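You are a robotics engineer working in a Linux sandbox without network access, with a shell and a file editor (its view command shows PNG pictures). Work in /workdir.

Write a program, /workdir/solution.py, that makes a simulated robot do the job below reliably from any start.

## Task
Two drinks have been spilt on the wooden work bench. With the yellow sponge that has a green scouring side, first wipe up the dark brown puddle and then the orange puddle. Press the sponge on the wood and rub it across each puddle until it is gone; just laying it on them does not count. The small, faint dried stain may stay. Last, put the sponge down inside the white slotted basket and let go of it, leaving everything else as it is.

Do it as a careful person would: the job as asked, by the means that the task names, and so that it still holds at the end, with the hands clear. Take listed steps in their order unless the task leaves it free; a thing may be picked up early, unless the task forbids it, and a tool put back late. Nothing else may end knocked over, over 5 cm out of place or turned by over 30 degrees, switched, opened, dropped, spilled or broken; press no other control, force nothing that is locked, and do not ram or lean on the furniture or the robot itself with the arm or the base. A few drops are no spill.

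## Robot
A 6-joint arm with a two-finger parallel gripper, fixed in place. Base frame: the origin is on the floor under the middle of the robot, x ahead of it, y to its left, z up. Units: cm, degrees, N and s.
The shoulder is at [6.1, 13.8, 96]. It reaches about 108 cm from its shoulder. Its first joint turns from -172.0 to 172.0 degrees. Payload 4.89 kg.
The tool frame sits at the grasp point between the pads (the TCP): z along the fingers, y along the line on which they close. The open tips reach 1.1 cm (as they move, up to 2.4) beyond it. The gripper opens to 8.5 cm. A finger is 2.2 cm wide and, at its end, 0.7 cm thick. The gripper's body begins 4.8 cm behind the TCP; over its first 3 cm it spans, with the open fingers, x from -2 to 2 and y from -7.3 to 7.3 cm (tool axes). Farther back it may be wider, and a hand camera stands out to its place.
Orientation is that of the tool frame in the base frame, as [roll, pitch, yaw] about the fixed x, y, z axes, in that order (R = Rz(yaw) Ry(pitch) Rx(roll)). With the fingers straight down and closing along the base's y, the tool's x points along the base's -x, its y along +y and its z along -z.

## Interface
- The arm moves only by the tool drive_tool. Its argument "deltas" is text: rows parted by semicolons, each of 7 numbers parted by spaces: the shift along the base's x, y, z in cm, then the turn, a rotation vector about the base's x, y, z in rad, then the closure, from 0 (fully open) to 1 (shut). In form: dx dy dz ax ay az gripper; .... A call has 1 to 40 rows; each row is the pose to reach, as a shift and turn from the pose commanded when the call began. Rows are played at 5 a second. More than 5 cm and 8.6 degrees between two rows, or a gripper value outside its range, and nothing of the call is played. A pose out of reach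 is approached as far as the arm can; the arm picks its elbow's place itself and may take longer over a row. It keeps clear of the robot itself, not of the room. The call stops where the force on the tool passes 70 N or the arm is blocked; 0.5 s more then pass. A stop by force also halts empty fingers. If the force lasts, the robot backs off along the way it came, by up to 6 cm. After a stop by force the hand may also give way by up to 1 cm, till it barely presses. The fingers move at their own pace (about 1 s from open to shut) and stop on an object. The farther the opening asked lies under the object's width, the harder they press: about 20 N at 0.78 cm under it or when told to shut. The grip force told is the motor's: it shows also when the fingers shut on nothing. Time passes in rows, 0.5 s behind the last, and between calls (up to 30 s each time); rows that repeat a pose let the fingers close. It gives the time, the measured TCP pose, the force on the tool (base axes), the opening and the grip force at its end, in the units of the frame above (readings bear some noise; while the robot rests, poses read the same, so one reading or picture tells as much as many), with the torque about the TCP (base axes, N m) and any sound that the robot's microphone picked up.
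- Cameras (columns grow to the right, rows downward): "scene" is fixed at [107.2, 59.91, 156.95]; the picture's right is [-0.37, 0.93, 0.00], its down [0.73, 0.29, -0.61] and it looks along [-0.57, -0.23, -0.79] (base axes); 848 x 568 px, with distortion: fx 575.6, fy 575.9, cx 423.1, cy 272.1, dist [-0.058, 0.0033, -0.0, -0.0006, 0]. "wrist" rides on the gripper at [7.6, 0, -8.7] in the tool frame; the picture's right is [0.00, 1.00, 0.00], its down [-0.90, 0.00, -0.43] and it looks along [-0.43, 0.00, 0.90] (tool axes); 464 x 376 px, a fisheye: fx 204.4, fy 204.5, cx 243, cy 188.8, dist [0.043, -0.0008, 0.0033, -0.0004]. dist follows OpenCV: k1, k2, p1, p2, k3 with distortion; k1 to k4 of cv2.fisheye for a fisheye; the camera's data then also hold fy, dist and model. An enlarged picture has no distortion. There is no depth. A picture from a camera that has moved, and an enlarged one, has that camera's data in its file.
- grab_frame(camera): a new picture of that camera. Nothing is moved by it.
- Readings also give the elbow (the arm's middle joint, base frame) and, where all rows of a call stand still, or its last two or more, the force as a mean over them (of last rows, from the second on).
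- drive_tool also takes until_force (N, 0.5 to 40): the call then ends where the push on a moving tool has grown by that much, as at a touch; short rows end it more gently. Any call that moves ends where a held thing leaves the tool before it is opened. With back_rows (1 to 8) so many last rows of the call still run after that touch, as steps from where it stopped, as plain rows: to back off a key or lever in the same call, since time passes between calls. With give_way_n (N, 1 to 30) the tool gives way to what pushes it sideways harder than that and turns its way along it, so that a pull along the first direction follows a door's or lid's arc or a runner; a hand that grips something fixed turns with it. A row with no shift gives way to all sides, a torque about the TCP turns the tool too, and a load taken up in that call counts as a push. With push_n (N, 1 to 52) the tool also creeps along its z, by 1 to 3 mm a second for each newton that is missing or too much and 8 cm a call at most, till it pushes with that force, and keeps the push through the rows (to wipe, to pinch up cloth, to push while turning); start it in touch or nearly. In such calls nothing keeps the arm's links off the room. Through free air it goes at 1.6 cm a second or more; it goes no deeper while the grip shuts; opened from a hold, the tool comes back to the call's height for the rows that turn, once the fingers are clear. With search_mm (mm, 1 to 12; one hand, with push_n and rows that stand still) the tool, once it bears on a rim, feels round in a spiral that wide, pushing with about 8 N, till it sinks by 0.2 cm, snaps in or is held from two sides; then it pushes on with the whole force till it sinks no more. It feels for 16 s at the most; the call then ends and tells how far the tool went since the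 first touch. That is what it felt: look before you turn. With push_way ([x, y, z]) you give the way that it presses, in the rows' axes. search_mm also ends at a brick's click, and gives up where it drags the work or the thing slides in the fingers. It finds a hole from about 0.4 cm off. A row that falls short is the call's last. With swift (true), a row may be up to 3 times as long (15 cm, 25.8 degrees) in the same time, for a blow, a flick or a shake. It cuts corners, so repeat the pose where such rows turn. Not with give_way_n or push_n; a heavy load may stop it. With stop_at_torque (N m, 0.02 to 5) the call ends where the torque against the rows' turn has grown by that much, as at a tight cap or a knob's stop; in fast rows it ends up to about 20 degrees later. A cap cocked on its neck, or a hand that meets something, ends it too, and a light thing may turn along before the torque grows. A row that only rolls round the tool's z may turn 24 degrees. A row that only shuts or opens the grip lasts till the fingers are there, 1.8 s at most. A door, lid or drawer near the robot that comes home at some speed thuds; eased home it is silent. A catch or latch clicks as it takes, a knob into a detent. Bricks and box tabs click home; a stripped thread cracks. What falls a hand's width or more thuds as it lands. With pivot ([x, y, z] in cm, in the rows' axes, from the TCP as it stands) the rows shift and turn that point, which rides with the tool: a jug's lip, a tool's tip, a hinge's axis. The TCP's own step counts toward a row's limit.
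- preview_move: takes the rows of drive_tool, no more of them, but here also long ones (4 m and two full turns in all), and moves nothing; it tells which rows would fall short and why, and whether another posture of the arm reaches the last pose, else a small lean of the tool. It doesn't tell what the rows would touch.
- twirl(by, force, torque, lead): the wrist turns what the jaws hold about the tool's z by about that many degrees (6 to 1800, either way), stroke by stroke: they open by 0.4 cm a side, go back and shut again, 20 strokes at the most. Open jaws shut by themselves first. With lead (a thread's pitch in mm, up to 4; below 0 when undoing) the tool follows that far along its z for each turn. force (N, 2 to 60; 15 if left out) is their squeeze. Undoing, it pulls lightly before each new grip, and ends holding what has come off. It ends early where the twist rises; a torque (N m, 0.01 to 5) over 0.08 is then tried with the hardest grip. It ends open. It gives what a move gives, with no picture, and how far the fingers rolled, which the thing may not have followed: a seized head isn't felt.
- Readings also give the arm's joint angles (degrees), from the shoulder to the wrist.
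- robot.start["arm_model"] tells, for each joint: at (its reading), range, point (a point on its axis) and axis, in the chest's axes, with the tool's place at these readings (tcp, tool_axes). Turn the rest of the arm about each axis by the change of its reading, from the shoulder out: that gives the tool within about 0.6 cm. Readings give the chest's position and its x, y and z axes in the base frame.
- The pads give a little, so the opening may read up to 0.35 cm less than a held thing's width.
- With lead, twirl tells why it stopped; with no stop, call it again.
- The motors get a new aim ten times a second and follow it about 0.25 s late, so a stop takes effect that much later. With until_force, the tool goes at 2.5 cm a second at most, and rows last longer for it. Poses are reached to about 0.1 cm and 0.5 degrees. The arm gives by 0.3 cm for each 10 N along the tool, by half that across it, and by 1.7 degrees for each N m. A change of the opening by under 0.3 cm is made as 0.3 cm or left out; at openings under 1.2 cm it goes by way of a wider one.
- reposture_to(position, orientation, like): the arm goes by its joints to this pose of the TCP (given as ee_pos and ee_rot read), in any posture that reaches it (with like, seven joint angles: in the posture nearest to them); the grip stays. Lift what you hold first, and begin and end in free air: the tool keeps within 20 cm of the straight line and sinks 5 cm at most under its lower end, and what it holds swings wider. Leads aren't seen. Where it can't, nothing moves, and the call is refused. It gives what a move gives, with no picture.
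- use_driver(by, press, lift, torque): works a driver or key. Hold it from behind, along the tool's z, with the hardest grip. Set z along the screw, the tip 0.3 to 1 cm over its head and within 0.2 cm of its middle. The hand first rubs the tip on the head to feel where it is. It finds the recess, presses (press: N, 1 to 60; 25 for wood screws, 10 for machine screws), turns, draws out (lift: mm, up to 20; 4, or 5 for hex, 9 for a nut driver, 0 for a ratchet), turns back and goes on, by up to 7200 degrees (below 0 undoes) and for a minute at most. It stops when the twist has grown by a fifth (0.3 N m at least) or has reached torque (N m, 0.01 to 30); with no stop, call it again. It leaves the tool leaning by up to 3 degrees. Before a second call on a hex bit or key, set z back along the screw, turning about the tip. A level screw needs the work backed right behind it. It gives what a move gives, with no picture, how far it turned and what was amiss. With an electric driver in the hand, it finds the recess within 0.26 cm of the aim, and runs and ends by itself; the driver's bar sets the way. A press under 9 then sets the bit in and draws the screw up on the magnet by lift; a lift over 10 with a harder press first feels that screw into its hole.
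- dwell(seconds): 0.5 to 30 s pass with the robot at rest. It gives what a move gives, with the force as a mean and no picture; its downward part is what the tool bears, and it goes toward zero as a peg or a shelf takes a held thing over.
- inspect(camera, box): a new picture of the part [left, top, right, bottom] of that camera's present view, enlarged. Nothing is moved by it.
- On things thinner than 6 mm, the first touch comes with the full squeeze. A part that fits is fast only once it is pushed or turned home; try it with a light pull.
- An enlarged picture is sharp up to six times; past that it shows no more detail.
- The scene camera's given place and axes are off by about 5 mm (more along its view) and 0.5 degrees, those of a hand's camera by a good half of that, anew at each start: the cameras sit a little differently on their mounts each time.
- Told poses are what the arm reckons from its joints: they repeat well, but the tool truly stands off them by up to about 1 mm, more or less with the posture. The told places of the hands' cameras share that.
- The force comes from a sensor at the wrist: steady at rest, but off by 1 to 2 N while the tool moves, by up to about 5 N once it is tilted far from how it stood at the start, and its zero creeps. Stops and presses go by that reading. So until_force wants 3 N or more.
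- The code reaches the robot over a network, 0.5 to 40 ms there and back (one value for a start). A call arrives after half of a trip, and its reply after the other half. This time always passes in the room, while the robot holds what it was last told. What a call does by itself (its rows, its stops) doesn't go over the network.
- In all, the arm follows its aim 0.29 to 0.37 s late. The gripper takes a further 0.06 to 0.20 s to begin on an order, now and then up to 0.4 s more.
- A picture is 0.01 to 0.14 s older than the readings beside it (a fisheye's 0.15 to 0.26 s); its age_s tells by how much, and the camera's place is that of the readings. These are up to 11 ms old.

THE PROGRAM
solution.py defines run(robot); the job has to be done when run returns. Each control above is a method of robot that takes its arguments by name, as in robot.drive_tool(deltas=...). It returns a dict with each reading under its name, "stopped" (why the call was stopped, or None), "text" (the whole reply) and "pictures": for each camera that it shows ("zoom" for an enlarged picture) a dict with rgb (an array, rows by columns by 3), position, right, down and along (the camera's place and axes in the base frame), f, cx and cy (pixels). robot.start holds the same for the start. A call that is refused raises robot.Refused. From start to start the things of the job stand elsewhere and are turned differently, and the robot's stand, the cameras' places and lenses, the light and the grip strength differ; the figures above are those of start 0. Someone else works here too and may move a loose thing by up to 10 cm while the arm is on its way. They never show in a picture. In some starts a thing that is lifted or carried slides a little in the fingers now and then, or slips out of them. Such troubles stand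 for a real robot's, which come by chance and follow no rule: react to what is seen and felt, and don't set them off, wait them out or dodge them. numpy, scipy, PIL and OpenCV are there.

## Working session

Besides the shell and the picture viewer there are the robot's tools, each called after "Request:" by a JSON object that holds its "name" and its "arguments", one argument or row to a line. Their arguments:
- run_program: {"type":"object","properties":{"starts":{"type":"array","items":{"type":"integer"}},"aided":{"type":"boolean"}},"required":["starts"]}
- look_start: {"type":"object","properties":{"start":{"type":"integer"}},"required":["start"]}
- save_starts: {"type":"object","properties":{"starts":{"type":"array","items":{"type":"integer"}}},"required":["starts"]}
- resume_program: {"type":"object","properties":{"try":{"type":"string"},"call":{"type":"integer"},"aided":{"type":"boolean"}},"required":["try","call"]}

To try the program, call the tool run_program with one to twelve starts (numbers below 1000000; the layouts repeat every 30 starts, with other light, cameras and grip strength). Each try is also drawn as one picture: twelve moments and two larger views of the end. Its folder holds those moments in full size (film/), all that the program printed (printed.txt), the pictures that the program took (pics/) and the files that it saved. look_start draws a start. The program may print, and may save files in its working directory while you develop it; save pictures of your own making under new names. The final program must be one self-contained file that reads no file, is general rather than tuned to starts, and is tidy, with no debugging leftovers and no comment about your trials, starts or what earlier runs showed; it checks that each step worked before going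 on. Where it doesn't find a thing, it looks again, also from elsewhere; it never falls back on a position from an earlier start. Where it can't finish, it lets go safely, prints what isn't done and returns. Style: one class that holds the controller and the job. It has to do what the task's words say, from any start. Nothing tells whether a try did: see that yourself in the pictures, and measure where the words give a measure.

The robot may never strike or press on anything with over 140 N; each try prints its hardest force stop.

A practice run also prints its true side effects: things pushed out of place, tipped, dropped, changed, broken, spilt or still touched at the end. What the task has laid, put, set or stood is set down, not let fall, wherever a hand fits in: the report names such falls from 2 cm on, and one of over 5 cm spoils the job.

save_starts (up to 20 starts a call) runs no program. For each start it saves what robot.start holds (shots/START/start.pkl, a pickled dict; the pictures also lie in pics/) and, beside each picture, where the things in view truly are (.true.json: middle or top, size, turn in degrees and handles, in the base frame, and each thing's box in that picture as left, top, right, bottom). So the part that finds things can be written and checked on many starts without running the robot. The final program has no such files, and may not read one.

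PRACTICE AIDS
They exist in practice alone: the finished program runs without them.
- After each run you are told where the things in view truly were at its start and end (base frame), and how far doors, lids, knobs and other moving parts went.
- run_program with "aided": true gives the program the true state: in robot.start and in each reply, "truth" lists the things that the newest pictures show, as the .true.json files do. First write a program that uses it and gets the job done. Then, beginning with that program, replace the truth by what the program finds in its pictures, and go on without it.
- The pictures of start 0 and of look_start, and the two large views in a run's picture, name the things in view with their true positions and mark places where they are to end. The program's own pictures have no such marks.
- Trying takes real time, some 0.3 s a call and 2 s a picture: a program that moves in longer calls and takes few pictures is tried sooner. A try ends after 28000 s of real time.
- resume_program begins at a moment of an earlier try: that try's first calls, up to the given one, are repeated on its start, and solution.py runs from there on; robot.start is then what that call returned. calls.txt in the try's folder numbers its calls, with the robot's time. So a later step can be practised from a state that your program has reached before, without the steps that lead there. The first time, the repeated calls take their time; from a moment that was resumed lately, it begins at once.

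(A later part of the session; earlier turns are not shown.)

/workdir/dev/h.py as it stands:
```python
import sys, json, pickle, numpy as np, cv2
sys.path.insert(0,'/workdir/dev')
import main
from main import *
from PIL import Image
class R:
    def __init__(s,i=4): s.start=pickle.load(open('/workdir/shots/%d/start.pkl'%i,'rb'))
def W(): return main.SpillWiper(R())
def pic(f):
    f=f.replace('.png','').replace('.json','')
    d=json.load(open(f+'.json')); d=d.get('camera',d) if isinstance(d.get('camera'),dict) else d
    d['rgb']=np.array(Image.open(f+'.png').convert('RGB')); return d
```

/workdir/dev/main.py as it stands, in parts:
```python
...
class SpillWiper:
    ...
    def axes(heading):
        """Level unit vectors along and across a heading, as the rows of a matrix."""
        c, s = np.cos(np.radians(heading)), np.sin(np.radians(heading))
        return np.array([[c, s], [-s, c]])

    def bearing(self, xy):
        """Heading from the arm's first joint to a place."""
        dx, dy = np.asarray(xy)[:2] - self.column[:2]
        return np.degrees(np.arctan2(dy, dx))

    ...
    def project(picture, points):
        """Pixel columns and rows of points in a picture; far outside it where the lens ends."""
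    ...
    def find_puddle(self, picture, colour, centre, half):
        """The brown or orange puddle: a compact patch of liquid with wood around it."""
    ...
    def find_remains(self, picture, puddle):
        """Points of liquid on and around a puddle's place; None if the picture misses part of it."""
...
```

```bash
cd /workdir; cat dev/main.py | sed -n 1,420p
```

```text
"""Wipe the brown and then the orange puddle off the bench and leave the sponge in the basket.

Lengths are in cm and angles in degrees, in the base frame. The hand's attitude is
(heading, lean, roll): the heading points from the wrist camera to the fingers, the lean tips
the fingers toward the heading, and the roll tips them along the line on which they close.
"""
from itertools import product
from types import SimpleNamespace

import cv2
import numpy as np
from scipy.spatial.transform import Rotation

# Sizes of the furniture and the things.
BENCH_Z = 76.0
SPONGE_LENGTH, SPONGE_WIDTH, SPONGE_HEIGHT = 9.2, 6.2, 3.2
BASKET_LENGTH, BASKET_WIDTH, BASKET_HEIGHT, BASKET_FLOOR = 20.4, 13.6, 9.0, 0.3
RIM_Z = BENCH_Z + BASKET_HEIGHT
WOOD_TONE = (0.27, 0.43, 4.9)   # log(R/G), log(G/B), log(G), for views that show no wood

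# Sizes of the arm and the hand.
UPPER_ARM, FOREARM, WRIST_SIDE, WRIST_LINK, HAND_LENGTH = 42.5, 39.2, 13.2, 10.0, 24.2
OPEN_WIDTH = 8.5
TIP_REACH = 2.25        # finger tips beyond the TCP while they pinch the sponge
CAMERA_IN_TOOL = np.array([7.6, 0.0, -8.7])

# How the job is done.
PINCH_WIDTH = 3.7
PINCH_HEIGHT = 1.0      # finger tips over the surface on which the sponge lies
WORK_LEAN = 15.0        # lengthens the arm's reach and still lets the hand into the basket
PRESS_N = 7.0
LANE_SPACING = 2.8
RUB_STEP = 1.7          # per row
HOVER_Z = RIM_Z + 4.5   # TCP height at which the open fingers pass over the basket
CARRY_Z = RIM_Z + 6.5   # the same with the sponge in them
MIN_ELBOW = 14.0
SPECK_AREA = 0.15       # cm^2 of liquid that a picture cannot tell from grain
WIPING_ROUNDS = 4
ATTEMPTS = 6

def dbg(*a):  # DEBUG
    with open("dbg.txt", "a") as f: print(*a, file=f)  # DEBUG

class SpillWiper:
    """Controller and job. A step that goes wrong raises RuntimeError and is begun anew."""

    def __init__(self, robot):
        self.robot = robot
        self.reading = robot.start
        self.column = np.add(robot.start["chest position"], robot.start["arm_model"]["point"][0])
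        self.attitude = self.attitude_of(robot.start["ee_rot"], 0.0)
        self.opening = OPEN_WIDTH
        self.grasp = None       # set while the sponge is held
        self.sponge = self.basket = None
        self.puddles = {}
        self.not_done = []

    # ------------------------------------------------------------------ geometry

    @staticmethod
    def rotation(attitude):
        heading, lean, roll = attitude
        return Rotation.from_euler("ZYX", [heading, 180.0 - lean, roll], degrees=True)

    @staticmethod
    def attitude_of(ee_rot, near_heading):
        tool = Rotation.from_euler("xyz", ee_rot, degrees=True)
        upright = tool * Rotation.from_euler("y", 180.0, degrees=True)
        attitude = upright.as_euler("ZYX", degrees=True) * [1, -1, -1]
        attitude[0] += 360.0 * round((near_heading - attitude[0]) / 360.0)
        return attitude

    @staticmethod
    def axes(heading):
        """Level unit vectors along and across a heading, as the rows of a matrix."""
        c, s = np.cos(np.radians(heading)), np.sin(np.radians(heading))
        return np.array([[c, s], [-s, c]])

    def bearing(self, xy):
        """Heading from the arm's first joint to a place."""
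        dx, dy = np.asarray(xy)[:2] - self.column[:2]
        return np.degrees(np.arctan2(dy, dx))

    def headings_along(self, yaw, xy):
        """The headings parallel to a yaw that the wrist can take at a place."""
        outward = self.bearing(xy)
        turn = (yaw - outward + 90.0) % 180.0 - 90.0
        return [outward + t for t in (turn, turn - 180.0, turn + 180.0) if abs(t) < 135.0]

    def reaches(self, tcp, attitude, elbow=MIN_ELBOW):
        """Whether the arm gets to these TCP places with its elbow still bent that much."""
        fingers = self.rotation(attitude).as_matrix()[:, 2]
        wrist = np.atleast_2d(tcp) - HAND_LENGTH * fingers - self.column
        swing = np.arctan2(wrist[:, 1], wrist[:, 0])
        swing -= np.arcsin(WRIST_SIDE / np.maximum(np.hypot(wrist[:, 0], wrist[:, 1]), WRIST_SIDE))
        side = np.column_stack([-np.sin(swing), np.cos(swing), np.zeros_like(swing)])
        link = np.cross(fingers, side)
        link /= np.linalg.norm(link, axis=1, keepdims=True)
        span = np.linalg.norm(wrist - WRIST_LINK * link - WRIST_SIDE * side, axis=1)
        longest = UPPER_ARM ** 2 + FOREARM ** 2 + 2 * UPPER_ARM * FOREARM * np.cos(np.radians(elbow))
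        return span ** 2 <= longest

    def within_reach(self, tcp, attitude):
        """The place itself, or the nearest one toward the robot that the arm gets to."""
        inward = np.append(-self.axes(self.bearing(tcp))[0], 0.0)
        places = tcp + np.arange(0.0, 60.0, 0.25)[:, None] * inward
        return places[np.argmax(self.reaches(places, attitude, elbow=MIN_ELBOW / 2))]

    def hand_points(self, attitude, with_sponge):
        """Points on the outside of the hand, and of a held sponge, as offsets from the TCP."""
        def box(xs, ys, zs):
            spans = [np.linspace(*ends, int(abs(ends[1] - ends[0]) / 1.2) + 2) for ends in (xs, ys, zs)]
            return np.stack(np.meshgrid(*spans), axis=-1).reshape(-1, 3)

        parts = [box((-2, 2), (-7.3, 7.3), (-7.8, -4.8)),      # knuckles
                 box((-3.8, 3.8), (-3.8, 3.8), (-10, -7.8)),   # body
                 box((6.2, 10.2), (-1.6, 1.6), (-11, -8)),     # camera
                 box((-7.5, -4), (-2, 2), (-11, -8))]          # block opposite the camera
        for side in (-1, 1):
            parts.append(np.concatenate([
                np.linspace([x, side * 5.2, 1.5], [x, side * 7.3, -4.8], 7) for x in (-1.4, 0, 1.4)]))
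        points = self.rotation(attitude).apply(np.concatenate(parts))
        if with_sponge:
            sponge = box((-SPONGE_LENGTH / 2, SPONGE_LENGTH / 2),
                         (-SPONGE_WIDTH / 2, SPONGE_WIDTH / 2), (-4.0, -0.8))
            sponge[:, :2] = (sponge[:, :2] + self.grasp.offset) @ self.axes(attitude[0])
            points = np.concatenate([points, sponge])
        return points

    def clearance(self, tcp, attitude, with_sponge):
        """Distance from the hand to the basket's walls at each of these TCP places."""
        tcp = np.atleast_2d(tcp)
        if self.basket is None:
            return np.full(len(tcp), np.inf)
        points = tcp[:, None] + self.hand_points(attitude, with_sponge)
        local = np.abs((points[..., :2] - self.basket.centre) @ self.axes(self.basket.yaw).T)
        beyond = local - [BASKET_LENGTH / 2 - 0.4, BASKET_WIDTH / 2 - 0.4]
        level = np.linalg.norm(np.maximum(beyond, 0), axis=-1) - np.minimum(beyond.max(axis=-1), 0)
        above = np.maximum(points[..., 2] - RIM_Z, 0)
        return np.hypot(np.maximum(level - 0.4, 0), above).min(axis=1)

    # ------------------------------------------------------------------ motion

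    @property
    def tcp(self):
        return np.array(self.reading["ee_pos"], float)

    def play(self, rows, **options):
        """Play rows of shift and turn at the present opening. Returns why the arm stopped, or None."""
        closure = 1.0 - self.opening / OPEN_WIDTH
        deltas = "; ".join(" ".join(f"{number:.4f}" for number in (*row, closure)) for row in rows)
        self.reading = self.robot.drive_tool(deltas=deltas, **options)
        self.attitude = self.attitude_of(self.reading["ee_rot"], self.attitude[0] + np.degrees(rows[-1][5]))
        dbg("      drive", len(rows), list(options), self.reading["clock"], self.reading["ee_pos"], self.reading["wrist_force"], self.reading["grip_width"], self.reading["gripper_force"], self.reading["stopped"], [v for k, v in self.reading.items() if "sound" in k or "heard" in k])  # DEBUG
        if self.grasp and self.reading["gripper_force"] < 1.0:
            self.sponge.centre = self.tcp[:2]
            self.grasp = None
            raise RuntimeError("the sponge is not between the fingers")
        return self.reading["stopped"]

    def drive(self, poses, **options):
        """Go through (place, attitude) poses, one per row. Returns why the arm stopped, or None."""
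        for first in range(0, len(poses), 40):
            batch = poses[first:first + 40]
            back = Rotation.from_euler("xyz", self.reading["ee_rot"], degrees=True).inv()
            free = [1.0, 1.0, float("push_n" not in options)]
            rows = [[*(place - self.tcp) * free, *(self.rotation(attitude) * back).as_rotvec()]
                    for place, attitude in batch]
            stopped = self.play(rows, **options)
            if stopped:
                return stopped
            self.attitude = np.array(batch[-1][1])
        return None

    def path(self, waypoints, step):
        """Poses from the present one through (place, attitude) waypoints, a row apart."""
        poses, place, attitude = [], self.tcp, self.attitude
        for goal, goal_attitude in waypoints:
            shift, turn = np.subtract(goal, place), np.subtract(goal_attitude, attitude)
            count = int(max(np.linalg.norm(shift) / step, np.linalg.norm(turn) / 7.0)) + 1
            poses += [(place + shift * k / count, attitude + turn * k / count)
                      for k in range(1, count + 1)]
            place, attitude = poses[-1]
        return poses

    def travel(self, goal, attitude):
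        """Move through free air; over the height of the basket if it stands in the way."""
        here, goal = self.tcp, np.asarray(goal, float)
        clear_z = max(here[2], BENCH_Z + 8.0)
        over_z = max(here[2], goal[2], CARRY_Z)
        low = [([*here[:2], clear_z], self.attitude), (goal, attitude)]
        high = [([*here[:2], over_z], self.attitude), ([*goal[:2], over_z], attitude), (goal, attitude)]
        for route in (low, high):
            poses = [(self.within_reach(p, a), a) for p, a in self.path(route, 4.0)]
            if all(self.clearance(p, a, bool(self.grasp))[0] > 2.0 for p, a in poses):
                break
        stopped = self.drive(poses + poses[-1:])
        if stopped:
            raise RuntimeError(f"the arm was stopped on its way ({stopped})")

    def lower(self, goal, force):
        """Go straight to a place, stopping at a touch. Returns whether something was touched."""
        return self.drive(self.path([(goal, self.attitude)], 0.5), until_force=force) is not None

    def rise(self, height):
        """Go straight up to a height, if the hand is below it."""
        if self.tcp[2] < height - 0.2:
            poses = self.path([([*self.tcp[:2], height], self.attitude)], 2.0)
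            self.drive([(self.within_reach(p, a), a) for p, a in poses])

    def press_along(self, places, force):
        """Slide through places while pressing straight down. Returns why the arm stopped, or None."""
        waypoints = [(np.append(place[:2], self.tcp[2]), self.attitude) for place in places]
        return self.drive(self.path(waypoints, RUB_STEP), push_n=force, push_way=[0, 0, -1])

    def set_opening(self, width):
        self.opening = width
        self.play([np.zeros(6)])

    def snap(self, camera):
        return self.robot.grab_frame(camera=camera)["pictures"][camera]

    def look_at(self, xy, height, z=BENCH_Z):
        """Take a wrist picture from that high over a place, which then shows clear of the fingers."""
        outward = self.bearing(xy)
        attitude = np.array([outward, *self.grasp.attitude[1:]] if self.grasp else [outward, 10.0, 0.0])
        ahead = height * np.tan(np.radians(attitude[1] - 3.0))
        camera = np.append(xy - ahead * self.axes(outward)[0], z + height)
        self.travel(camera - self.rotation(attitude).apply(CAMERA_IN_TOOL), attitude)
        return self.snap("wrist")

    # ------------------------------------------------------------------ vision

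    @staticmethod
    def project(picture, points):
        """Pixel columns and rows of points in a picture; far outside it where the lens ends."""
        rays = points - np.asarray(picture["position"])
        x, y, z = (rays @ np.asarray(picture[axis]) for axis in ("right", "down", "along"))
        k = np.append(picture.get("dist", []), np.zeros(5))
        if picture.get("model") == "fisheye":
            radius = np.hypot(x, y) + 1e-9
            angle = np.arctan2(radius, z)
            scale = angle * np.polyval([k[3], k[2], k[1], k[0], 1.0], angle ** 2) / radius
            u, v, seen = x * scale, y * scale, angle < 1.08
        else:
            x, y = x / np.maximum(z, 1.0), y / np.maximum(z, 1.0)
            r2 = x * x + y * y
            scale = np.polyval([k[4], k[1], k[0], 1.0], r2)
            u = x * scale + 2 * k[2] * x * y + k[3] * (r2 + 2 * x * x)
            v = y * scale + 2 * k[3] * x * y + k[2] * (r2 + 2 * y * y)
            seen = (z > 1.0) & (r2 < 1.5)
        u = u * picture["f"] + picture["cx"]
        v = v * picture.get("fy", picture["f"]) + picture["cy"]
        return np.where(seen, u, -99.0).astype(np.float32), np.where(seen, v, -99.0).astype(np.float32)

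    def top_view(self, picture, centre, half, z, cell):
        """The picture laid onto a level square at height z, in colours relative to the wood.

        red is log(R/G), yellow is log(G/B) and light is log(G), each less the wood's value,
        so that shadows and the camera's colour cast drop out of the first two.
        """
        steps = np.arange(-half, half + cell / 2, cell)
        xy = np.dstack(np.meshgrid(centre[0] + steps, centre[1] + steps))
        u, v = self.project(picture, np.dstack([xy, np.full(xy.shape[:2], z)]))
        rgb = cv2.GaussianBlur(np.asarray(picture["rgb"], np.float32), (0, 0), 0.7)
        seen = (u >= 1) & (v >= 1) & (u <= rgb.shape[1] - 2) & (v <= rgb.shape[0] - 2)
        logs = np.log(cv2.remap(rgb, u, v, cv2.INTER_LINEAR) + 4.0)
        red, yellow, light = logs[..., 0] - logs[..., 1], logs[..., 1] - logs[..., 2], logs[..., 1]
        hue = red - 0.5 * yellow
        woody = seen & (np.abs(hue - 0.07) < 0.13) & (np.abs(yellow - 0.47) < 0.27) & (light > 4.0)
        area = woody.sum() * cell ** 2
        if area < 30.0:
            tone = WOOD_TONE
        else:
            # Of the large surfaces of about this colour, the bench is the reddest.
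            woody &= hue > np.quantile(hue[woody], max(0.5, 1.0 - 800.0 / area)) - 0.04
            tone = [np.median(channel[woody]) for channel in (red, yellow, light)]
        red, yellow, light = red - tone[0], yellow - tone[1], light - tone[2]
        wood = seen & (np.abs(red) < 0.12) & (np.abs(yellow) < 0.16) & (red + yellow < 0.16)
        return SimpleNamespace(xy=xy, cell=cell, seen=seen, wood=wood, red=red, yellow=yellow, light=light)

    @staticmethod
    def disk(view, diameter):
        size = 2 * int(diameter / view.cell / 2 + 0.5) + 1
        return cv2.getStructuringElement(cv2.MORPH_ELLIPSE, (size, size))

    def blobs(self, view, mask, thinnest, least_area):
        """The connected patches of a mask, largest first, without thin or small ones."""
        mask = cv2.morphologyEx((mask & view.seen).astype(np.uint8), cv2.MORPH_OPEN, self.disk(view, thinnest))
        count, labels, stats, _ = cv2.connectedComponentsWithStats(mask)
        areas = stats[:, cv2.CC_STAT_AREA] * view.cell ** 2
        order = sorted(range(1, count), key=lambda label: -areas[label])
        return [labels == label for label in order if areas[label] >= least_area]

    @staticmethod
    def rectangle(points):
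        """Centre, length, width and yaw of the smallest rectangle around points."""
        centre, (length, width), yaw = cv2.minAreaRect(points.astype(np.float32))
        if width > length:
            length, width, yaw = width, length, yaw + 90.0
        return SimpleNamespace(centre=np.array(centre), length=length, width=width, yaw=yaw)

    @staticmethod
    def liquid(view):
        """Where the view is more deeply coloured than wood, as both drinks are."""
        return (view.red + view.yellow > 0.17) & (view.red > 0.04) & (view.yellow > 0.05)

    @staticmethod
    def green(view):
        return (view.red < -0.37) & (view.yellow - view.red > 0.2) & (view.yellow > -0.3)

    @staticmethod
    def green_or_yellow(view):
        return (view.red < 0.04) & (view.yellow - view.red > 0.27) & (view.yellow > -0.3)

    def find_puddle(self, picture, colour, centre, half):
        """The brown or orange puddle: a compact patch of liquid with wood around it."""
        view = self.top_view(picture, centre, half, BENCH_Z, 0.25)
        for patch in self.blobs(view, self.liquid(view), 1.0, 35.0):
            hull = np.zeros(patch.shape, np.uint8)
            cv2.fillConvexPoly(hull, cv2.convexHull(cv2.findNonZero(patch.astype(np.uint8))), 1)
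            ring = (cv2.dilate(hull, self.disk(view, 5.0)) > cv2.dilate(hull, self.disk(view, 1.5)))
            box = self.rectangle(view.xy[patch])
            compact = patch.sum() > 0.7 * hull.sum() and 5.0 < box.width and box.length < 22.0
            dark = np.median(view.red[patch]) > 0.3 and np.median(view.light[patch]) < -0.5
            if compact and view.wood[ring].mean() > 0.5 and dark == (colour == "brown"):
                points = view.xy[hull > 0]
                return SimpleNamespace(centre=points.mean(axis=0), points=points)
        return None

    def find_remains(self, picture, puddle):
        """Points of liquid on and around a puddle's place; None if the picture misses part of it."""
        view = self.top_view(picture, puddle.centre, 14.0, BENCH_Z, 0.125)
        cells = np.round((puddle.points - view.xy[0, 0]) / view.cell).astype(np.int32)
        place = np.zeros(view.seen.shape, np.uint8)
        cv2.fillConvexPoly(place, cv2.convexHull(cells), 1)
        shown = view.seen & (view.red > -0.25) & (view.light > -2.0)
        if shown[place > 0].mean() < 0.97:
            return None
        around = cv2.dilate(place, self.disk(view, 5.0)) > 0
        patches = self.blobs(view, self.liquid(view) & around, 0.25, SPECK_AREA)
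        return np.concatenate([view.xy[patch] for patch in patches] + [np.empty((0, 2))])

    def find_sponge(self, picture, centre, half):
        """The sponge lying flat: by its green side, or by its outline if it has turned over."""
        cell = 0.125 if half < 25 else 0.25
        top, foot = (self.top_view(picture, centre, half, z, cell) for z in (BENCH_Z + SPONGE_HEIGHT, BENCH_Z))
        outlines = [cv2.morphologyEx(self.green_or_yellow(view).astype(np.uint8), cv2.MORPH_CLOSE, self.disk(view, 0.6))
                    for view in (top, foot)]
        for mask in (self.green(top), (outlines[0] & outlines[1]) > 0):
            for patch in self.blobs(top, mask, 1.0, 35.0):
                box = self.rectangle(top.xy[patch])
                filled = patch.sum() * cell ** 2 / (box.length * box.width)
                if abs(box.length - SPONGE_LENGTH) < 1.5 and abs(box.width - SPONGE_WIDTH) < 1.3 and filled > 0.8:
                    return box
        return None

    def find_basket(self, picture, centre, half, least_score=0.75):
        """The basket, by its rim: a thin white rectangle of known size with no wood inside."""
        view = self.top_view(picture, centre, half, RIM_Z, 0.2 if half < 35 else 0.3)
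        blue = view.light - view.yellow
        pale = (view.seen & (view.yellow < -0.15) & (blue > -0.3)).astype(np.float32)
        size, middle = blue.shape[0], (blue.shape[0] - 1) / 2
        long, short = (np.array([BASKET_LENGTH, BASKET_WIDTH]) - 0.6) / 2 / view.cell
        gap = int(round(0.8 / view.cell))

        def shifted(image, dx, dy):
            return cv2.warpAffine(image, np.float32([[1, 0, -dx], [0, 1, -dy]]), (size, size))

        def best_fit(yaw):
            turn = cv2.getRotationMatrix2D((middle, middle), yaw, 1.0)
            level, white = (cv2.warpAffine(image, turn, (size, size)) for image in (blue, pale))
            sides = []
            for dx, dy, run in ((1, 0, (1, int(1.6 * short))), (0, 1, (int(1.7 * long), 1))):
                drops = [np.clip(level - np.roll(level, (-s * gap * dy, -s * gap * dx), (0, 1)), -0.2, 0.3)
                         for s in (1, -1)]
                for sign, outer, inner in ((1, *drops), (-1, *drops[::-1])):
                    ridge = cv2.blur(white * (outer + np.minimum(inner, 0.15)), run)
                    sides.append(shifted(ridge, sign * dx * long, sign * dy * short))
            filled = cv2.blur(white, (int(2 * long), int(2 * short)))
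            score = (np.sum(sides, axis=0) - 0.5 * np.max(sides, axis=0)) * np.clip(filled / 0.6, 0, 1) ** 2
            row, col = np.unravel_index(np.argmax(score), score.shape)
            cell = cv2.invertAffineTransform(turn) @ [col, row, 1.0]
            return SimpleNamespace(centre=view.xy[0, 0] + cell * view.cell, yaw=yaw, score=score[row, col])

        fit = max(map(best_fit, np.arange(0.0, 180.0, 3.0)), key=lambda f: f.score)
        fit = max(map(best_fit, fit.yaw + np.arange(-2.0, 2.1, 0.5)), key=lambda f: f.score)
        return fit if fit.score > least_score else None

    def find_seat(self):
        """Where the held sponge's green end shows from the TCP, along and across; None if it does not."""
        view = self.top_view(self.snap("wrist"), self.tcp[:2], 12.0, self.tcp[2] - 0.5, 0.1)
        patches = self.blobs(view, self.green(view), 0.8, 4.0)
        if not patches:
            return None
        along, across = self.axes(self.attitude[0]) @ (view.xy[patches[0]] - self.tcp[:2]).T
        end = across[along < along.min() + 2.0]
        dbg("   seat %.2f %.2f width %.2f" % (along.min(), (end.min() + end.max()) / 2, np.ptp(end)))  # DEBUG
        return np.array([along.min(), (end.min() + end.max()) / 2])

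    # ------------------------------------------------------------------ finding things

    def search(self, name, finder, near):
        """Find a thing by looking at its place, with the scene camera, and from further places."""
        def pictures():
            yield self.look_at(near, 32.0)
            yield self.snap("scene")
            for turn in (15.0, -15.0, 30.0, -30.0):
                radius = min(np.linalg.norm(near - self.column[:2]), 85.0)
                yield self.look_at(self.column[:2] + radius * self.axes(self.bearing(near) + turn)[0], 38.0)
                yield self.snap("scene")

        for picture in pictures():
            found = finder(picture, near, 48.0)
            if found:
                return found
        raise RuntimeError(f"the {name} was not found")

    def puddle_finder(self, colour):
        return lambda picture, centre, half: self.find_puddle(picture, colour, centre, half)
```

```bash
cd /workdir; cat dev/main.py | sed -n 421,900p
```

```text
    def first_sighting(self):
        """A place on the bench near the job, from the scene camera or a sweep of the hand."""
        def pictures():
            yield self.snap("scene")
            yield self.snap("wrist")
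            for bearing in (40.0, 15.0, 65.0, -10.0, -35.0, -60.0):
                yield self.look_at(self.column[:2] + 70.0 * self.axes(bearing)[0], 42.0)
                yield self.snap("scene")

        for picture in pictures():
            for finder in (self.puddle_finder("brown"), self.find_sponge, self.puddle_finder("orange")):
                found = finder(picture, self.column[:2], 110.0)
                if found:
                    return found.centre
        raise RuntimeError("neither a puddle nor the sponge was found")

    def survey(self):
        """Find both puddles, the basket and the sponge before anything is touched."""
        near = self.first_sighting()
        picture = self.look_at(near, 38.0)

        def find(name, finder):
            return finder(picture, near, 48.0) or self.search(name, finder, near)

        for colour in ("brown", "orange"):
            self.puddles[colour] = find(f"{colour} puddle", self.puddle_finder(colour))
        self.basket = find("basket", self.find_basket)
        self.sponge = find("sponge", self.find_sponge)

    def locate_basket(self):
        """Measure the basket anew from beside it, since it may have been moved."""
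        near = self.basket.centre
        beside = self.puddles["brown"].centre - near
        picture = self.look_at(near + 14.0 * beside / np.linalg.norm(beside), 24.0, RIM_Z)
        self.basket = self.find_basket(picture, near, 26.0) or self.search("basket", self.find_basket, near)
        dbg("   basket", self.basket)  # DEBUG

    def locate_sponge(self):
        """Find the sponge anew and measure it from right above."""
        expected = self.sponge.centre
        self.sponge = self.search("sponge", self.find_sponge, expected)
        if np.linalg.norm(self.sponge.centre - expected) > 4.0:
            self.sponge = self.search("sponge", self.find_sponge, self.sponge.centre)

    def in_basket(self, xy):
        local = np.abs(self.axes(self.basket.yaw) @ (xy - self.basket.centre))
        return bool(np.all(local < [BASKET_LENGTH / 2 - 2.0, BASKET_WIDTH / 2 - 2.0]))

    def dry_spot(self):
        """A place of bare wood near the brown puddle, in easy reach, to lay the sponge on."""
        near = self.puddles["brown"].centre
        view = self.top_view(self.look_at(near, 31.0), near, 30.0, BENCH_Z, 0.25)
        wood = cv2.morphologyEx(view.wood.astype(np.uint8), cv2.MORPH_CLOSE, self.disk(view, 0.8))
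        wood[[0, -1]] = wood[:, [0, -1]] = 0
        room = cv2.distanceTransform(wood, cv2.DIST_L2, 5) * view.cell
        radius = np.linalg.norm(view.xy - self.column[:2], axis=-1)
        from_basket = np.linalg.norm(view.xy - self.basket.centre, axis=-1)
        score = np.minimum(room, 7.5) - 0.05 * np.linalg.norm(view.xy - near, axis=-1)
        score[(radius > 89.0) | (from_basket < 24.0) | (room < 5.0)] = -np.inf
        if not np.isfinite(score.max()):
            raise RuntimeError("there is no bare wood to lay the sponge on")
        return view.xy[np.unravel_index(np.argmax(score), score.shape)]

    # ------------------------------------------------------------------ handling the sponge

    def pinch_place(self, xy, attitude, floor):
        """TCP place at which the closed fingers hold a sponge that lies at xy by its waist."""
        tool = self.rotation(attitude).as_matrix()
        lower_tip = PINCH_WIDTH / 2 * abs(tool[2, 1])
        height = floor + PINCH_HEIGHT + 0.5 * lower_tip - TIP_REACH * tool[2, 2]
        return np.append(xy - 1.3 * tool[:2, 2], height)

    def plan_grasp(self, sponge):
        """The working grasp if it can be had, else the least different one that can, else None."""
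        inside = self.in_basket(sponge.centre)
        floor = BENCH_Z + BASKET_FLOOR * inside
        options = [(abs(lean - WORK_LEAN) + 4 * abs(roll) + 12 * abs(shift)
                    + 0.02 * abs(heading - self.bearing(sponge.centre))
                    + 0.01 * abs(heading - self.attitude[0]), heading, lean, roll, shift)
                   for heading in self.headings_along(sponge.yaw, sponge.centre)
                   for lean in (WORK_LEAN, 0.0, 22.0, 30.0, 38.0, -20.0)
                   for roll in (0.0, -4.0, 4.0, -8.0, 8.0, -12.0, 12.0)
                   for shift in (0.0, -1.5)]
        for _, heading, lean, roll, shift in sorted(options):
            attitude = np.array([heading, lean, roll])
            tcp = self.pinch_place(sponge.centre + shift * self.axes(heading)[0], attitude, floor)
            approach = tcp + np.arange(0.0, 9.0, 1.5)[:, None] * [0, 0, 1]
            if self.reaches(approach[:4], attitude).all() and self.clearance(approach, attitude, False).min() > 0.7:
                working = (lean, roll, shift) == (WORK_LEAN, 0.0, 0.0) and not inside
                return SimpleNamespace(tcp=tcp, attitude=attitude, working=working)
        return None

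    def drag_sponge(self):
        """Press the shut fingers on the sponge and draw it some way toward where it can be taken."""
        start = self.sponge.centre
        way = (self.basket.centre if self.in_basket(start) else self.dry_spot()) - start
        way *= 6.0 / max(np.linalg.norm(way), 6.0)
        tips = np.linspace([*start, BENCH_Z + SPONGE_HEIGHT], [*start + way, BENCH_Z + SPONGE_HEIGHT], 7)
        for turn, lean in product(sorted(range(-120, 121, 15), key=abs), (0.0, 15.0, 30.0)):
            attitude = np.array([self.bearing(start) + turn, lean, 0.0])
            track = tips - self.rotation(attitude).apply([0.0, 0.0, TIP_REACH])
            if self.reaches(track, attitude).all() and self.clearance(track, attitude, False).min() > 0.7:
                break
        else:
            raise RuntimeError("the sponge lies where the fingers cannot get at it")
        dbg("   drag", start, way, attitude)  # DEBUG
        self.set_opening(1.5)
        self.travel(np.append(track[0, :2], HOVER_Z), attitude)
        if self.lower(track[0] - [0, 0, 1.8], 3.0) and self.tip_height(BENCH_Z) < SPONGE_HEIGHT + 1.0:
            self.press_along(track[-1:], 4.0)
        self.rise(HOVER_Z)

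    def sponge_stayed(self, tolerance):
        """Look at the sponge again from where the hand is; whether it lies where it was seen."""
        before = self.sponge
        if self.in_basket(before.centre):       # the walls hide it from close by
            return True
        seen = self.find_sponge(self.snap("wrist"), before.centre, 20.0)
        dbg("   sponge", seen and (seen.centre.round(2), round(seen.yaw, 1), round(seen.length, 1), round(seen.width, 1)), "z", self.tcp[2])  # DEBUG
        if seen is None:
            return False
        self.sponge = seen
        turned = abs((seen.yaw - before.yaw + 90.0) % 180.0 - 90.0)
        return np.linalg.norm(seen.centre - before.centre) < tolerance and turned < 7.0

    def approach_sponge(self):
        """Set the open fingers around the sponge's waist, watching it on the way. Returns the grasp."""
        for _ in range(ATTEMPTS):
            if self.opening < OPEN_WIDTH:
                self.set_opening(OPEN_WIDTH)
            self.locate_sponge()
            grasp = self.plan_grasp(self.sponge)
            if grasp is None:
                self.drag_sponge()
                continue
            self.travel(np.append(grasp.tcp[:2], HOVER_Z), grasp.attitude)
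            if not self.sponge_stayed(2.0):
                continue
            grasp = self.plan_grasp(self.sponge) or grasp
            self.travel(np.append(grasp.tcp[:2], HOVER_Z), grasp.attitude)
            if not self.lower(grasp.tcp + [0, 0, 3.6], 6.0) and self.sponge_stayed(0.8):
                if self.lower(grasp.tcp, 6.0):
                    grasp.working = False
                if self.tcp[2] < grasp.tcp[2] + 0.9:
                    return grasp
            self.rise(HOVER_Z)
        raise RuntimeError("the fingers could not be set around the sponge")

    def pick_up(self):
        """Look for the sponge, pinch it by its waist and lift it."""
        self.grasp = self.approach_sponge()
        self.grasp.offset = self.axes(self.attitude[0]) @ (self.sponge.centre - self.tcp[:2])
        dbg("   grasp", self.grasp.attitude.round(), self.grasp.working, self.grasp.offset.round(2))  # DEBUG
        self.set_opening(PINCH_WIDTH)
        self.grasp.seat = self.find_seat()
        self.rise(self.tcp[2] + 3.0)

    def has_slid(self):
        """Whether the sponge has moved in the fingers since they closed on it."""
        if self.grasp.seat is None:
            return False
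        seat = self.find_seat()
        return seat is None or np.linalg.norm(seat - self.grasp.seat) > 1.0

    def over(self, xy, attitude, z):
        """TCP place at height z that brings the held sponge's middle over xy."""
        places = np.asarray(xy) - self.grasp.offset @ self.axes(attitude[0])
        return np.concatenate([places, np.full(places.shape[:-1] + (1,), z)], axis=-1)

    def tip_height(self, floor):
        return self.tcp[2] + TIP_REACH * self.rotation(self.attitude).as_matrix()[2, 2] - floor

    def touch_down(self, floor):
        """Lower the held sponge until it bears on something; whether that is the floor expected."""
        deepest = self.pinch_place(self.tcp[:2], self.attitude, floor)[2] - 0.5
        touched = self.lower([*self.tcp[:2], deepest], 3.5)
        dbg("   touch", touched, round(self.tip_height(floor), 2), self.reading["wrist_force"])  # DEBUG
        return touched and self.tip_height(floor) < 3.0

    def let_go(self):
        self.sponge.centre = self.tcp[:2] + self.grasp.offset @ self.axes(self.attitude[0])
        self.grasp = None
        self.set_opening(OPEN_WIDTH)
        self.rise(HOVER_Z)

    def lay_aside(self):
        """Set the held sponge down on bare wood, its length pointing away from the robot."""
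        spot = self.dry_spot()
        attitude = np.array([self.bearing(spot), *self.grasp.attitude[1:]])
        self.travel(self.over(spot, attitude, BENCH_Z + 8.0), attitude)
        self.touch_down(BENCH_Z)
        self.let_go()

    def take_sponge(self):
        """Make sure that the sponge sits well in the working grasp; if not, lay it down and take it anew."""
        for _ in range(ATTEMPTS):
            if not self.grasp:
                self.pick_up()
            if self.grasp.working and not self.has_slid():
                return
            self.lay_aside()
        raise RuntimeError("the sponge could not be taken in the working grasp")

    def distrust_grasp(self, reason):
        self.grasp.working = False
        raise RuntimeError(reason)

    # ------------------------------------------------------------------ wiping

    def plan_lanes(self, points, heading):
        """Overlapping strokes along a heading that carry the sponge past the edges of points."""
        attitude, axes = np.array([heading, WORK_LEAN, 0.0]), self.axes(heading)
        local = points @ axes.T
        low, high = local[:, 1].min(), local[:, 1].max()
        reach = max((high - low) / 2 - 1.2, 0.7)
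        lanes, missed, room = [], np.ones(len(points), bool), 4.0
        for across in (low + high) / 2 + np.linspace(-reach, reach, int(np.ceil(2 * reach / LANE_SPACING)) + 1):
            beside = np.abs(local[:, 1] - across) < SPONGE_WIDTH / 2 - 0.8
            if not beside.any():
                continue
            first, last = local[beside, 0].min(), local[beside, 0].max()
            run = max((last - first) / 2 - 1.8, 2.5)
            along = (first + last) / 2 + np.linspace(-run, run, int(2 * run) + 2)
            along = np.concatenate([along[0] - [3, 2, 1], along, along[-1] + [1, 2, 3]])
            places = self.over(np.column_stack([along, np.full_like(along, across)]) @ axes, attitude, BENCH_Z + 3.3)
            gaps = self.clearance(places, attitude, True)
            free = np.flatnonzero(self.reaches(places, attitude) & (gaps > 1.2))
            if len(free) < 4:
                continue
            start, end = np.clip([3, len(along) - 4], free[0], free[-1])
            start, end = max(min(start, end - 4), free[0]), min(max(end, start + 4), free[-1])
            if gaps[start:end + 1].min() <= 1.2:
                continue
            lanes.append((places[start], places[end]))
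            room = min(room, gaps[start:end + 1].min())
            overhang = SPONGE_LENGTH / 2 - 1.2
            missed &= ~(beside & (local[:, 0] > along[start] - overhang) & (local[:, 0] < along[end] + overhang))
        length = sum(np.linalg.norm(end - start) + 2.0 for start, end in lanes)
        cost = 2000.0 * missed.mean() + length - 8.0 * room + 0.1 * abs(heading - self.attitude[0])
        return SimpleNamespace(attitude=attitude, lanes=lanes, cost=cost, missed=missed.mean(), room=room)

    def rub(self, points):
        """Press the sponge on the wood and rub it to and fro over these points."""
        outward = self.bearing(points.mean(axis=0))
        plans = [self.plan_lanes(points, outward + turn) for turn in np.arange(-120.0, 121.0, 10.0)]
        plan = min(plans, key=lambda p: p.cost)
        if not plan.lanes:
            raise RuntimeError("the sponge cannot be brought to the puddle")
        dbg("   plan", plan.attitude.round(), len(plan.lanes), "missed %.3f room %.1f" % (plan.missed, plan.room))  # DEBUG
        self.travel(np.append(plan.lanes[0][0][:2], BENCH_Z + 7.0), plan.attitude)
        unloaded = np.clip(self.reading["wrist_force"][2], -2.0, 2.0)
        if not self.touch_down(BENCH_Z):
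            self.distrust_grasp("the sponge did not come to bear on the wood")
        for start, end in plan.lanes:
            stopped = self.press_along([start, end, start], PRESS_N + unloaded)
            if stopped or self.tip_height(BENCH_Z) < 0.45:
                self.distrust_grasp(f"the stroke went wrong ({stopped or 'the fingers came too near the wood'})")
        self.rise(BENCH_Z + 7.0)

    def remains_of(self, puddle):
        """What is left of a puddle, as points; seen from higher up if the first look misses some."""
        for height in (24.0, 29.0, 34.0):
            remains = self.find_remains(self.look_at(puddle.centre, height), puddle)
            dbg("   remains", height, None if remains is None else len(remains) / 64)  # DEBUG
            if remains is not None:
                return remains
        raise RuntimeError("the puddle's place could not be seen")

    def wipe(self, colour):
        """Rub a puddle away, and go over whatever a look afterwards still shows of it."""
        puddle = self.puddles[colour]
        self.take_sponge()
        if np.linalg.norm(puddle.centre - self.basket.centre) < 40.0:
            self.locate_basket()
        remains = self.remains_of(puddle)
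        for _ in range(WIPING_ROUNDS):
            if not len(remains):
                return
            self.take_sponge()
            self.rub(remains[::4])
            remains = self.remains_of(puddle)
        if len(remains):
            self.not_done.append(f"wipe off the last marks of the {colour} puddle")

    # ------------------------------------------------------------------ putting away

    def hover_over_basket(self):
        """Hold the sponge over the basket's middle, the fingers closing along the basket's length."""
        self.locate_basket()
        for _ in range(ATTEMPTS):
            aim = self.basket
            attitude = np.array([self.headings_along(aim.yaw + 90.0, aim.centre)[0], WORK_LEAN, 0.0])
            self.travel(self.over(aim.centre, attitude, CARRY_Z), attitude)
            seen = self.find_basket(self.snap("wrist"), aim.centre, 26.0, least_score=0.45)
            dbg("   basket", seen)  # DEBUG
            if seen and np.linalg.norm(seen.centre - aim.centre) < 1.5:
                return
            self.locate_basket()
            if np.linalg.norm(self.basket.centre - aim.centre) < 0.7:
                self.travel(self.over(aim.centre, attitude, CARRY_Z), attitude)
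                return
        raise RuntimeError("the basket's place stayed uncertain")

    def stow(self):
        """Set the sponge down in the basket, let go, and see that it lies there."""
        self.take_sponge()
        self.hover_over_basket()
        if self.has_slid():
            self.distrust_grasp("the sponge has slid in the fingers")
        if not self.touch_down(BENCH_Z + BASKET_FLOOR):
            self.distrust_grasp("the sponge did not come to bear on the basket's floor")
        self.let_go()
        picture = self.look_at(self.basket.centre, 27.0, RIM_Z)
        self.basket = self.find_basket(picture, self.basket.centre, 26.0) or self.basket
        self.sponge = (self.find_sponge(picture, self.basket.centre, 20.0)
                       or self.search("sponge", self.find_sponge, self.basket.centre))
        dbg("   end", self.sponge.centre.round(1), self.basket.centre.round(1))  # DEBUG
        if not self.in_basket(self.sponge.centre):
            raise RuntimeError("the sponge does not lie in the basket")

    # ------------------------------------------------------------------ the job

    def attempt(self, step):
        """Do a step. Returns what went wrong in it, or None."""
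        try:
            step()
        except (RuntimeError, self.robot.Refused) as trouble:
            return str(trouble)
        return None

    def persist(self, step):
        """Do a step; after a mishap, draw the hand up and begin it anew. Returns the last mishap, or None."""
        trouble = self.attempt(step)
        for _ in range(ATTEMPTS):
            if not trouble:
                break
            print(f"Trying again: {trouble}.")
            self.attempt(lambda: self.rise(CARRY_Z))
            trouble = self.attempt(step)
        return trouble

    def withdraw(self):
        """Set a held sponge down, on bare wood or else where the hand is, and clear the hand."""
        self.rise(CARRY_Z)
        if self.grasp and self.attempt(self.lay_aside) and self.grasp:
            self.touch_down(BENCH_Z)
            self.let_go()
        self.rise(CARRY_Z + 10.0)

    def run(self):
        steps = [("find the things", self.survey),
                 ("wipe up the brown puddle", lambda: self.wipe("brown")),
                 ("wipe up the orange puddle", lambda: self.wipe("orange")),
                 ("put the sponge in the basket", self.stow)]
        for index, (_, step) in enumerate(steps):
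            trouble = self.persist(step)
            if trouble:
                print(f"Giving up: {trouble}.")
                self.not_done += [name for name, _ in steps[index:]]
                self.persist(self.withdraw)
                break
        if self.not_done:
            print(f"Not done: {'; '.join(self.not_done)}.")
        else:
            print("Both puddles are wiped up and the sponge lies in the basket.")


def run(robot):
    SpillWiper(robot).run()
```

```bash
cd /workdir; python3 dev/after.py 012; cat dev/after.py; ls runs/012_start154; cat runs/012_start154/printed.txt
```

```text
# top views of each puddle's place before and after wiping, from the program's own pictures
from h import *
import glob,re
w=W()
rows=[]
for d in sorted(glob.glob('/workdir/runs/%s_start*'%sys.argv[1]),key=lambda x:int(x.split('start')[-1])):
    fs=sorted(glob.glob(d+'/pics/*_wrist.png')); P=[pic(f) for f in fs]
    tiles=[]
    for col in('brown','orange'):
        pud=None
        for p in P[1:4]:
            pud=pud or w.find_puddle(p,col,np.array(p['position'][:2]),48)
        if pud is None: tiles+=[np.zeros((160,160,3),'u1')]*2; continue
        good=[p for p in P if abs(p['position'][2]-100)<1.0 and np.linalg.norm(np.array(p['position'][:2])-pud.centre)<7.5]
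        good=good or P[1:2]
        for p in (good[0],good[-1]):
            st=np.arange(160)*.125-10
            ax=w.axes(w.bearing(pud.centre))
            a,b=np.meshgrid(st,st); xy=pud.centre+b[...,None]*ax[0]+a[...,None]*ax[1]
            u,v=w.project(p,np.dstack([xy,np.full(a.shape,76.)]))
            tiles.append(cv2.remap(p['rgb'],u,v,cv2.INTER_CUBIC))
    t=np.hstack(tiles).copy(); cv2.putText(t,d.split('start')[-1],(3,16),0,.55,(0,0,255),2); rows.append(t)
if len(rows)%2: rows.append(rows[0]*0)
Image.fromarray(np.vstack([np.hstack([rows[i],np.zeros((160,12,3),'u1'),rows[i+1]]) for i in range(0,len(rows),2)])).save('/tmp/a.png')
calls.txt
dbg.txt
film
film.png
pics
printed.txt
solution.py
Both puddles are wiped up and the sponge lies in the basket.
```

View /tmp/a.png

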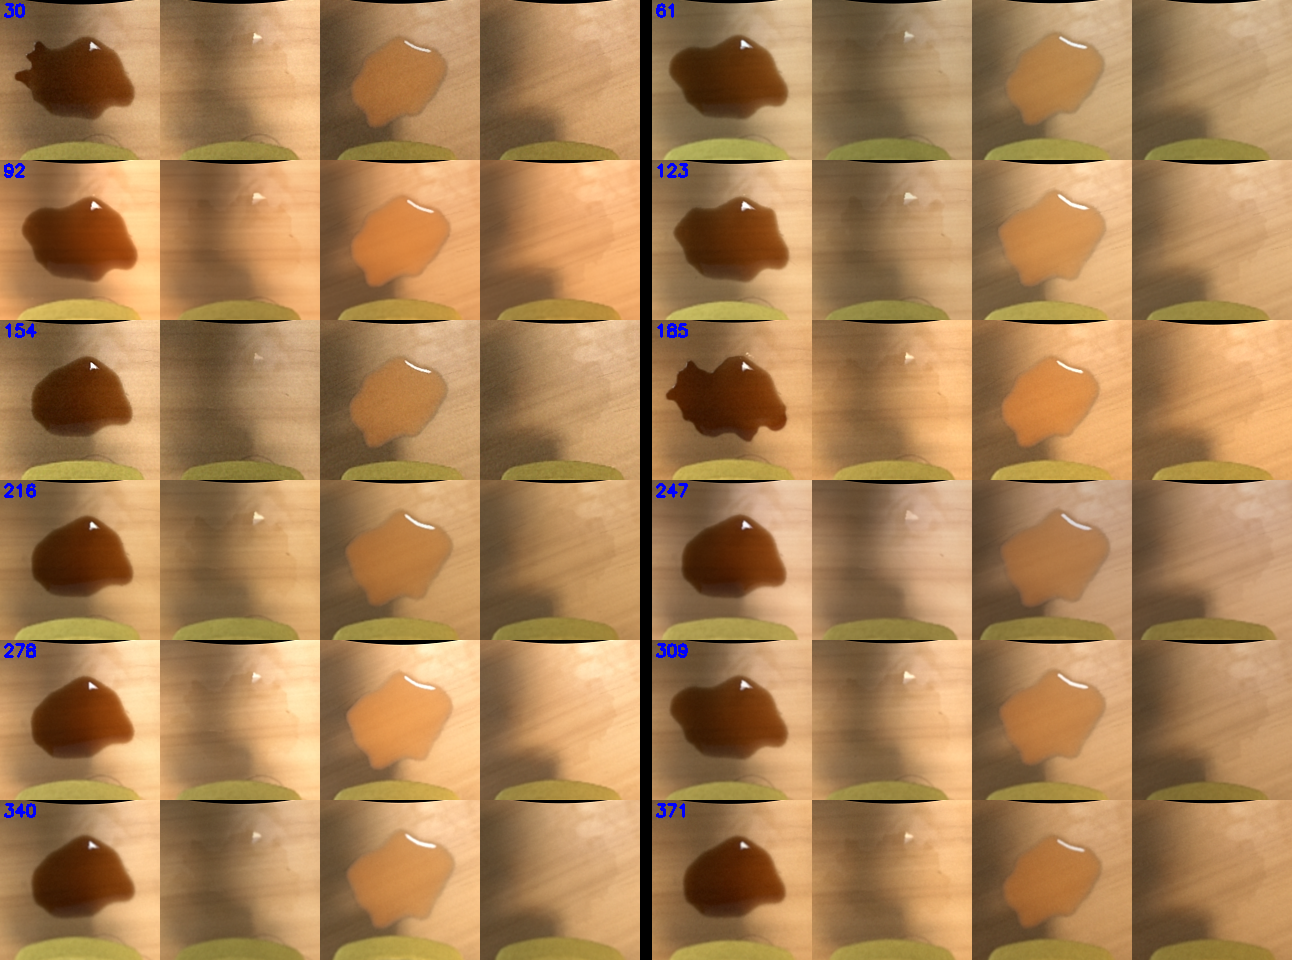

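```bash
cd /workdir; cat > dev/r2.py <<'E'
from h import *
import glob
w=W()
rows=[]
for d in sys.argv[1:]:
    fs=sorted(glob.glob(d+'/pics/*_wrist.png')); P=[pic(f) for f in fs]
    pud=None
    for p in P[1:4]:
        pud=pud or w.find_puddle(p,'brown',np.array(p['position'][:2]),48)
    good=[p for p in P if abs(p['position'][2]-100)<1.0 and np.linalg.norm(np.array(p['position'][:2])-pud.centre)<7.5]
    tiles=[]
    for p in good[:3]:
        st=np.arange(400)*.06-12
        ax=w.axes(w.bearing(pud.centre))
        a,b=np.meshgrid(st,st); xy=pud.centre+b[...,None]*ax[0]+a[...,None]*ax[1]
        u,v=w.project(p,np.dstack([xy,np.full(a.shape,76.)]))
        t=cv2.remap(p['rgb'],u,v,cv2.INTER_CUBIC).copy()
        r=w.find_remains(p,pud)
        if r is not None and 0<len(r)<640:
            loc=(r-pud.centre)@ax.T
            c=((loc.mean(0)+12)/.06).astype(int)
            cv2.circle(t,(int(c[1]),int(c[0])),30,(0,0,255),1)
        tiles.append(t)
    rows.append(np.hstack(tiles))
Image.fromarray(np.vstack(rows)).save('/tmp/a.png')
E
cd dev; python3 r2.py ../runs/012_start154 ../runs/012_start247
```

```text
(no output)
```

View /tmp/a.png

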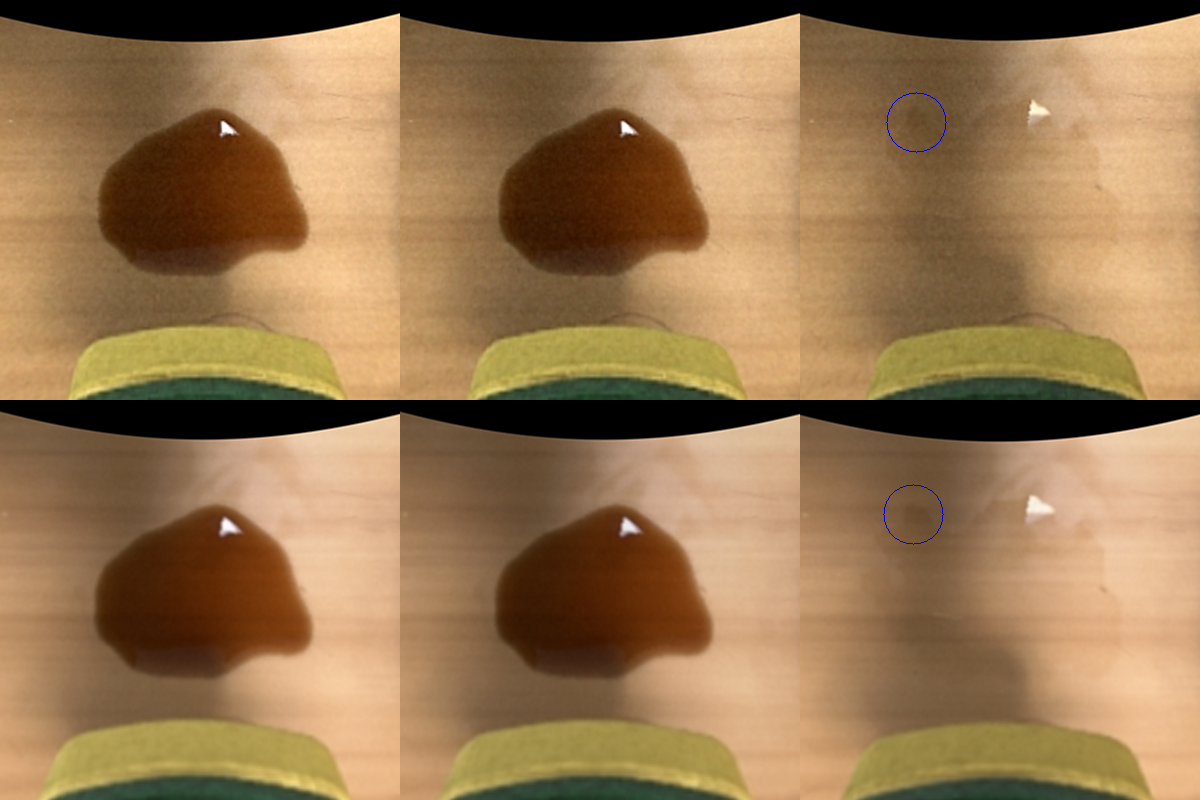

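```bash
cd /workdir; grep -v '# DEBUG' dev/main.py > dev/final.py
python3 - <<'E'
import re
p='/workdir/dev/final.py'
s=open(p).read()
s=s.replace("return SimpleNamespace(attitude=attitude, lanes=lanes, cost=cost, missed=missed.mean(), room=room)","return SimpleNamespace(attitude=attitude, lanes=lanes, cost=cost)")
open(p,'w').write(s)
E
sed -n 36,48p dev/final.py; awk 'length>110{print FILENAME": "FNR": "length}' dev/final.py; python3 -m pyflakes dev/final.py 2>&1 | head; python3 -m pycodestyle --max-line-length=120 dev/final.py 2>&1 | head; wc -l dev/final.py
python3 - <<'E'
import ast,re
s=open('/workdir/dev/final.py').read()
t=ast.parse(s)
names=[n.id for a in t.body if isinstance(a,ast.Assign) for x in a.targets for n in ast.walk(x) if isinstance(n,ast.Name)]
fn=[n.name for n in ast.walk(t) if isinstance(n,ast.FunctionDef)]
for n in names+fn:
    c=len(re.findall(r'\b'+n+r'\b',s))
    if c<2: print('unused',n)
print(re.findall(r'open\(|dbg|DEBUG|truth|start \d',s))
E
```

```text
MIN_ELBOW = 14.0
SPECK_AREA = 0.15       # cm^2 of liquid that a picture cannot tell from grain
WIPING_ROUNDS = 4
ATTEMPTS = 6


class SpillWiper:
    """Controller and job. A step that goes wrong raises RuntimeError and is begun anew."""

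    def __init__(self, robot):
        self.robot = robot
        self.reading = robot.start
        self.column = np.add(robot.start["chest position"], robot.start["arm_model"]["point"][0])
dev/final.py: 286: 111
dev/final.py: 344: 111
dev/final.py: 345: 120
dev/final.py: 351: 114
dev/final.py: 504: 116
dev/final.py: 629: 112
dev/final.py: 637: 117
dev/final.py: 649: 113
dev/final.py: 668: 113
python3.13: No module named pyflakes
python3.13: No module named pycodestyle
777 dev/final.py
unused __init__
[]
```

```bash
cd /workdir; cp dev/main.py solution.py; echo ok
```

```text
ok
```

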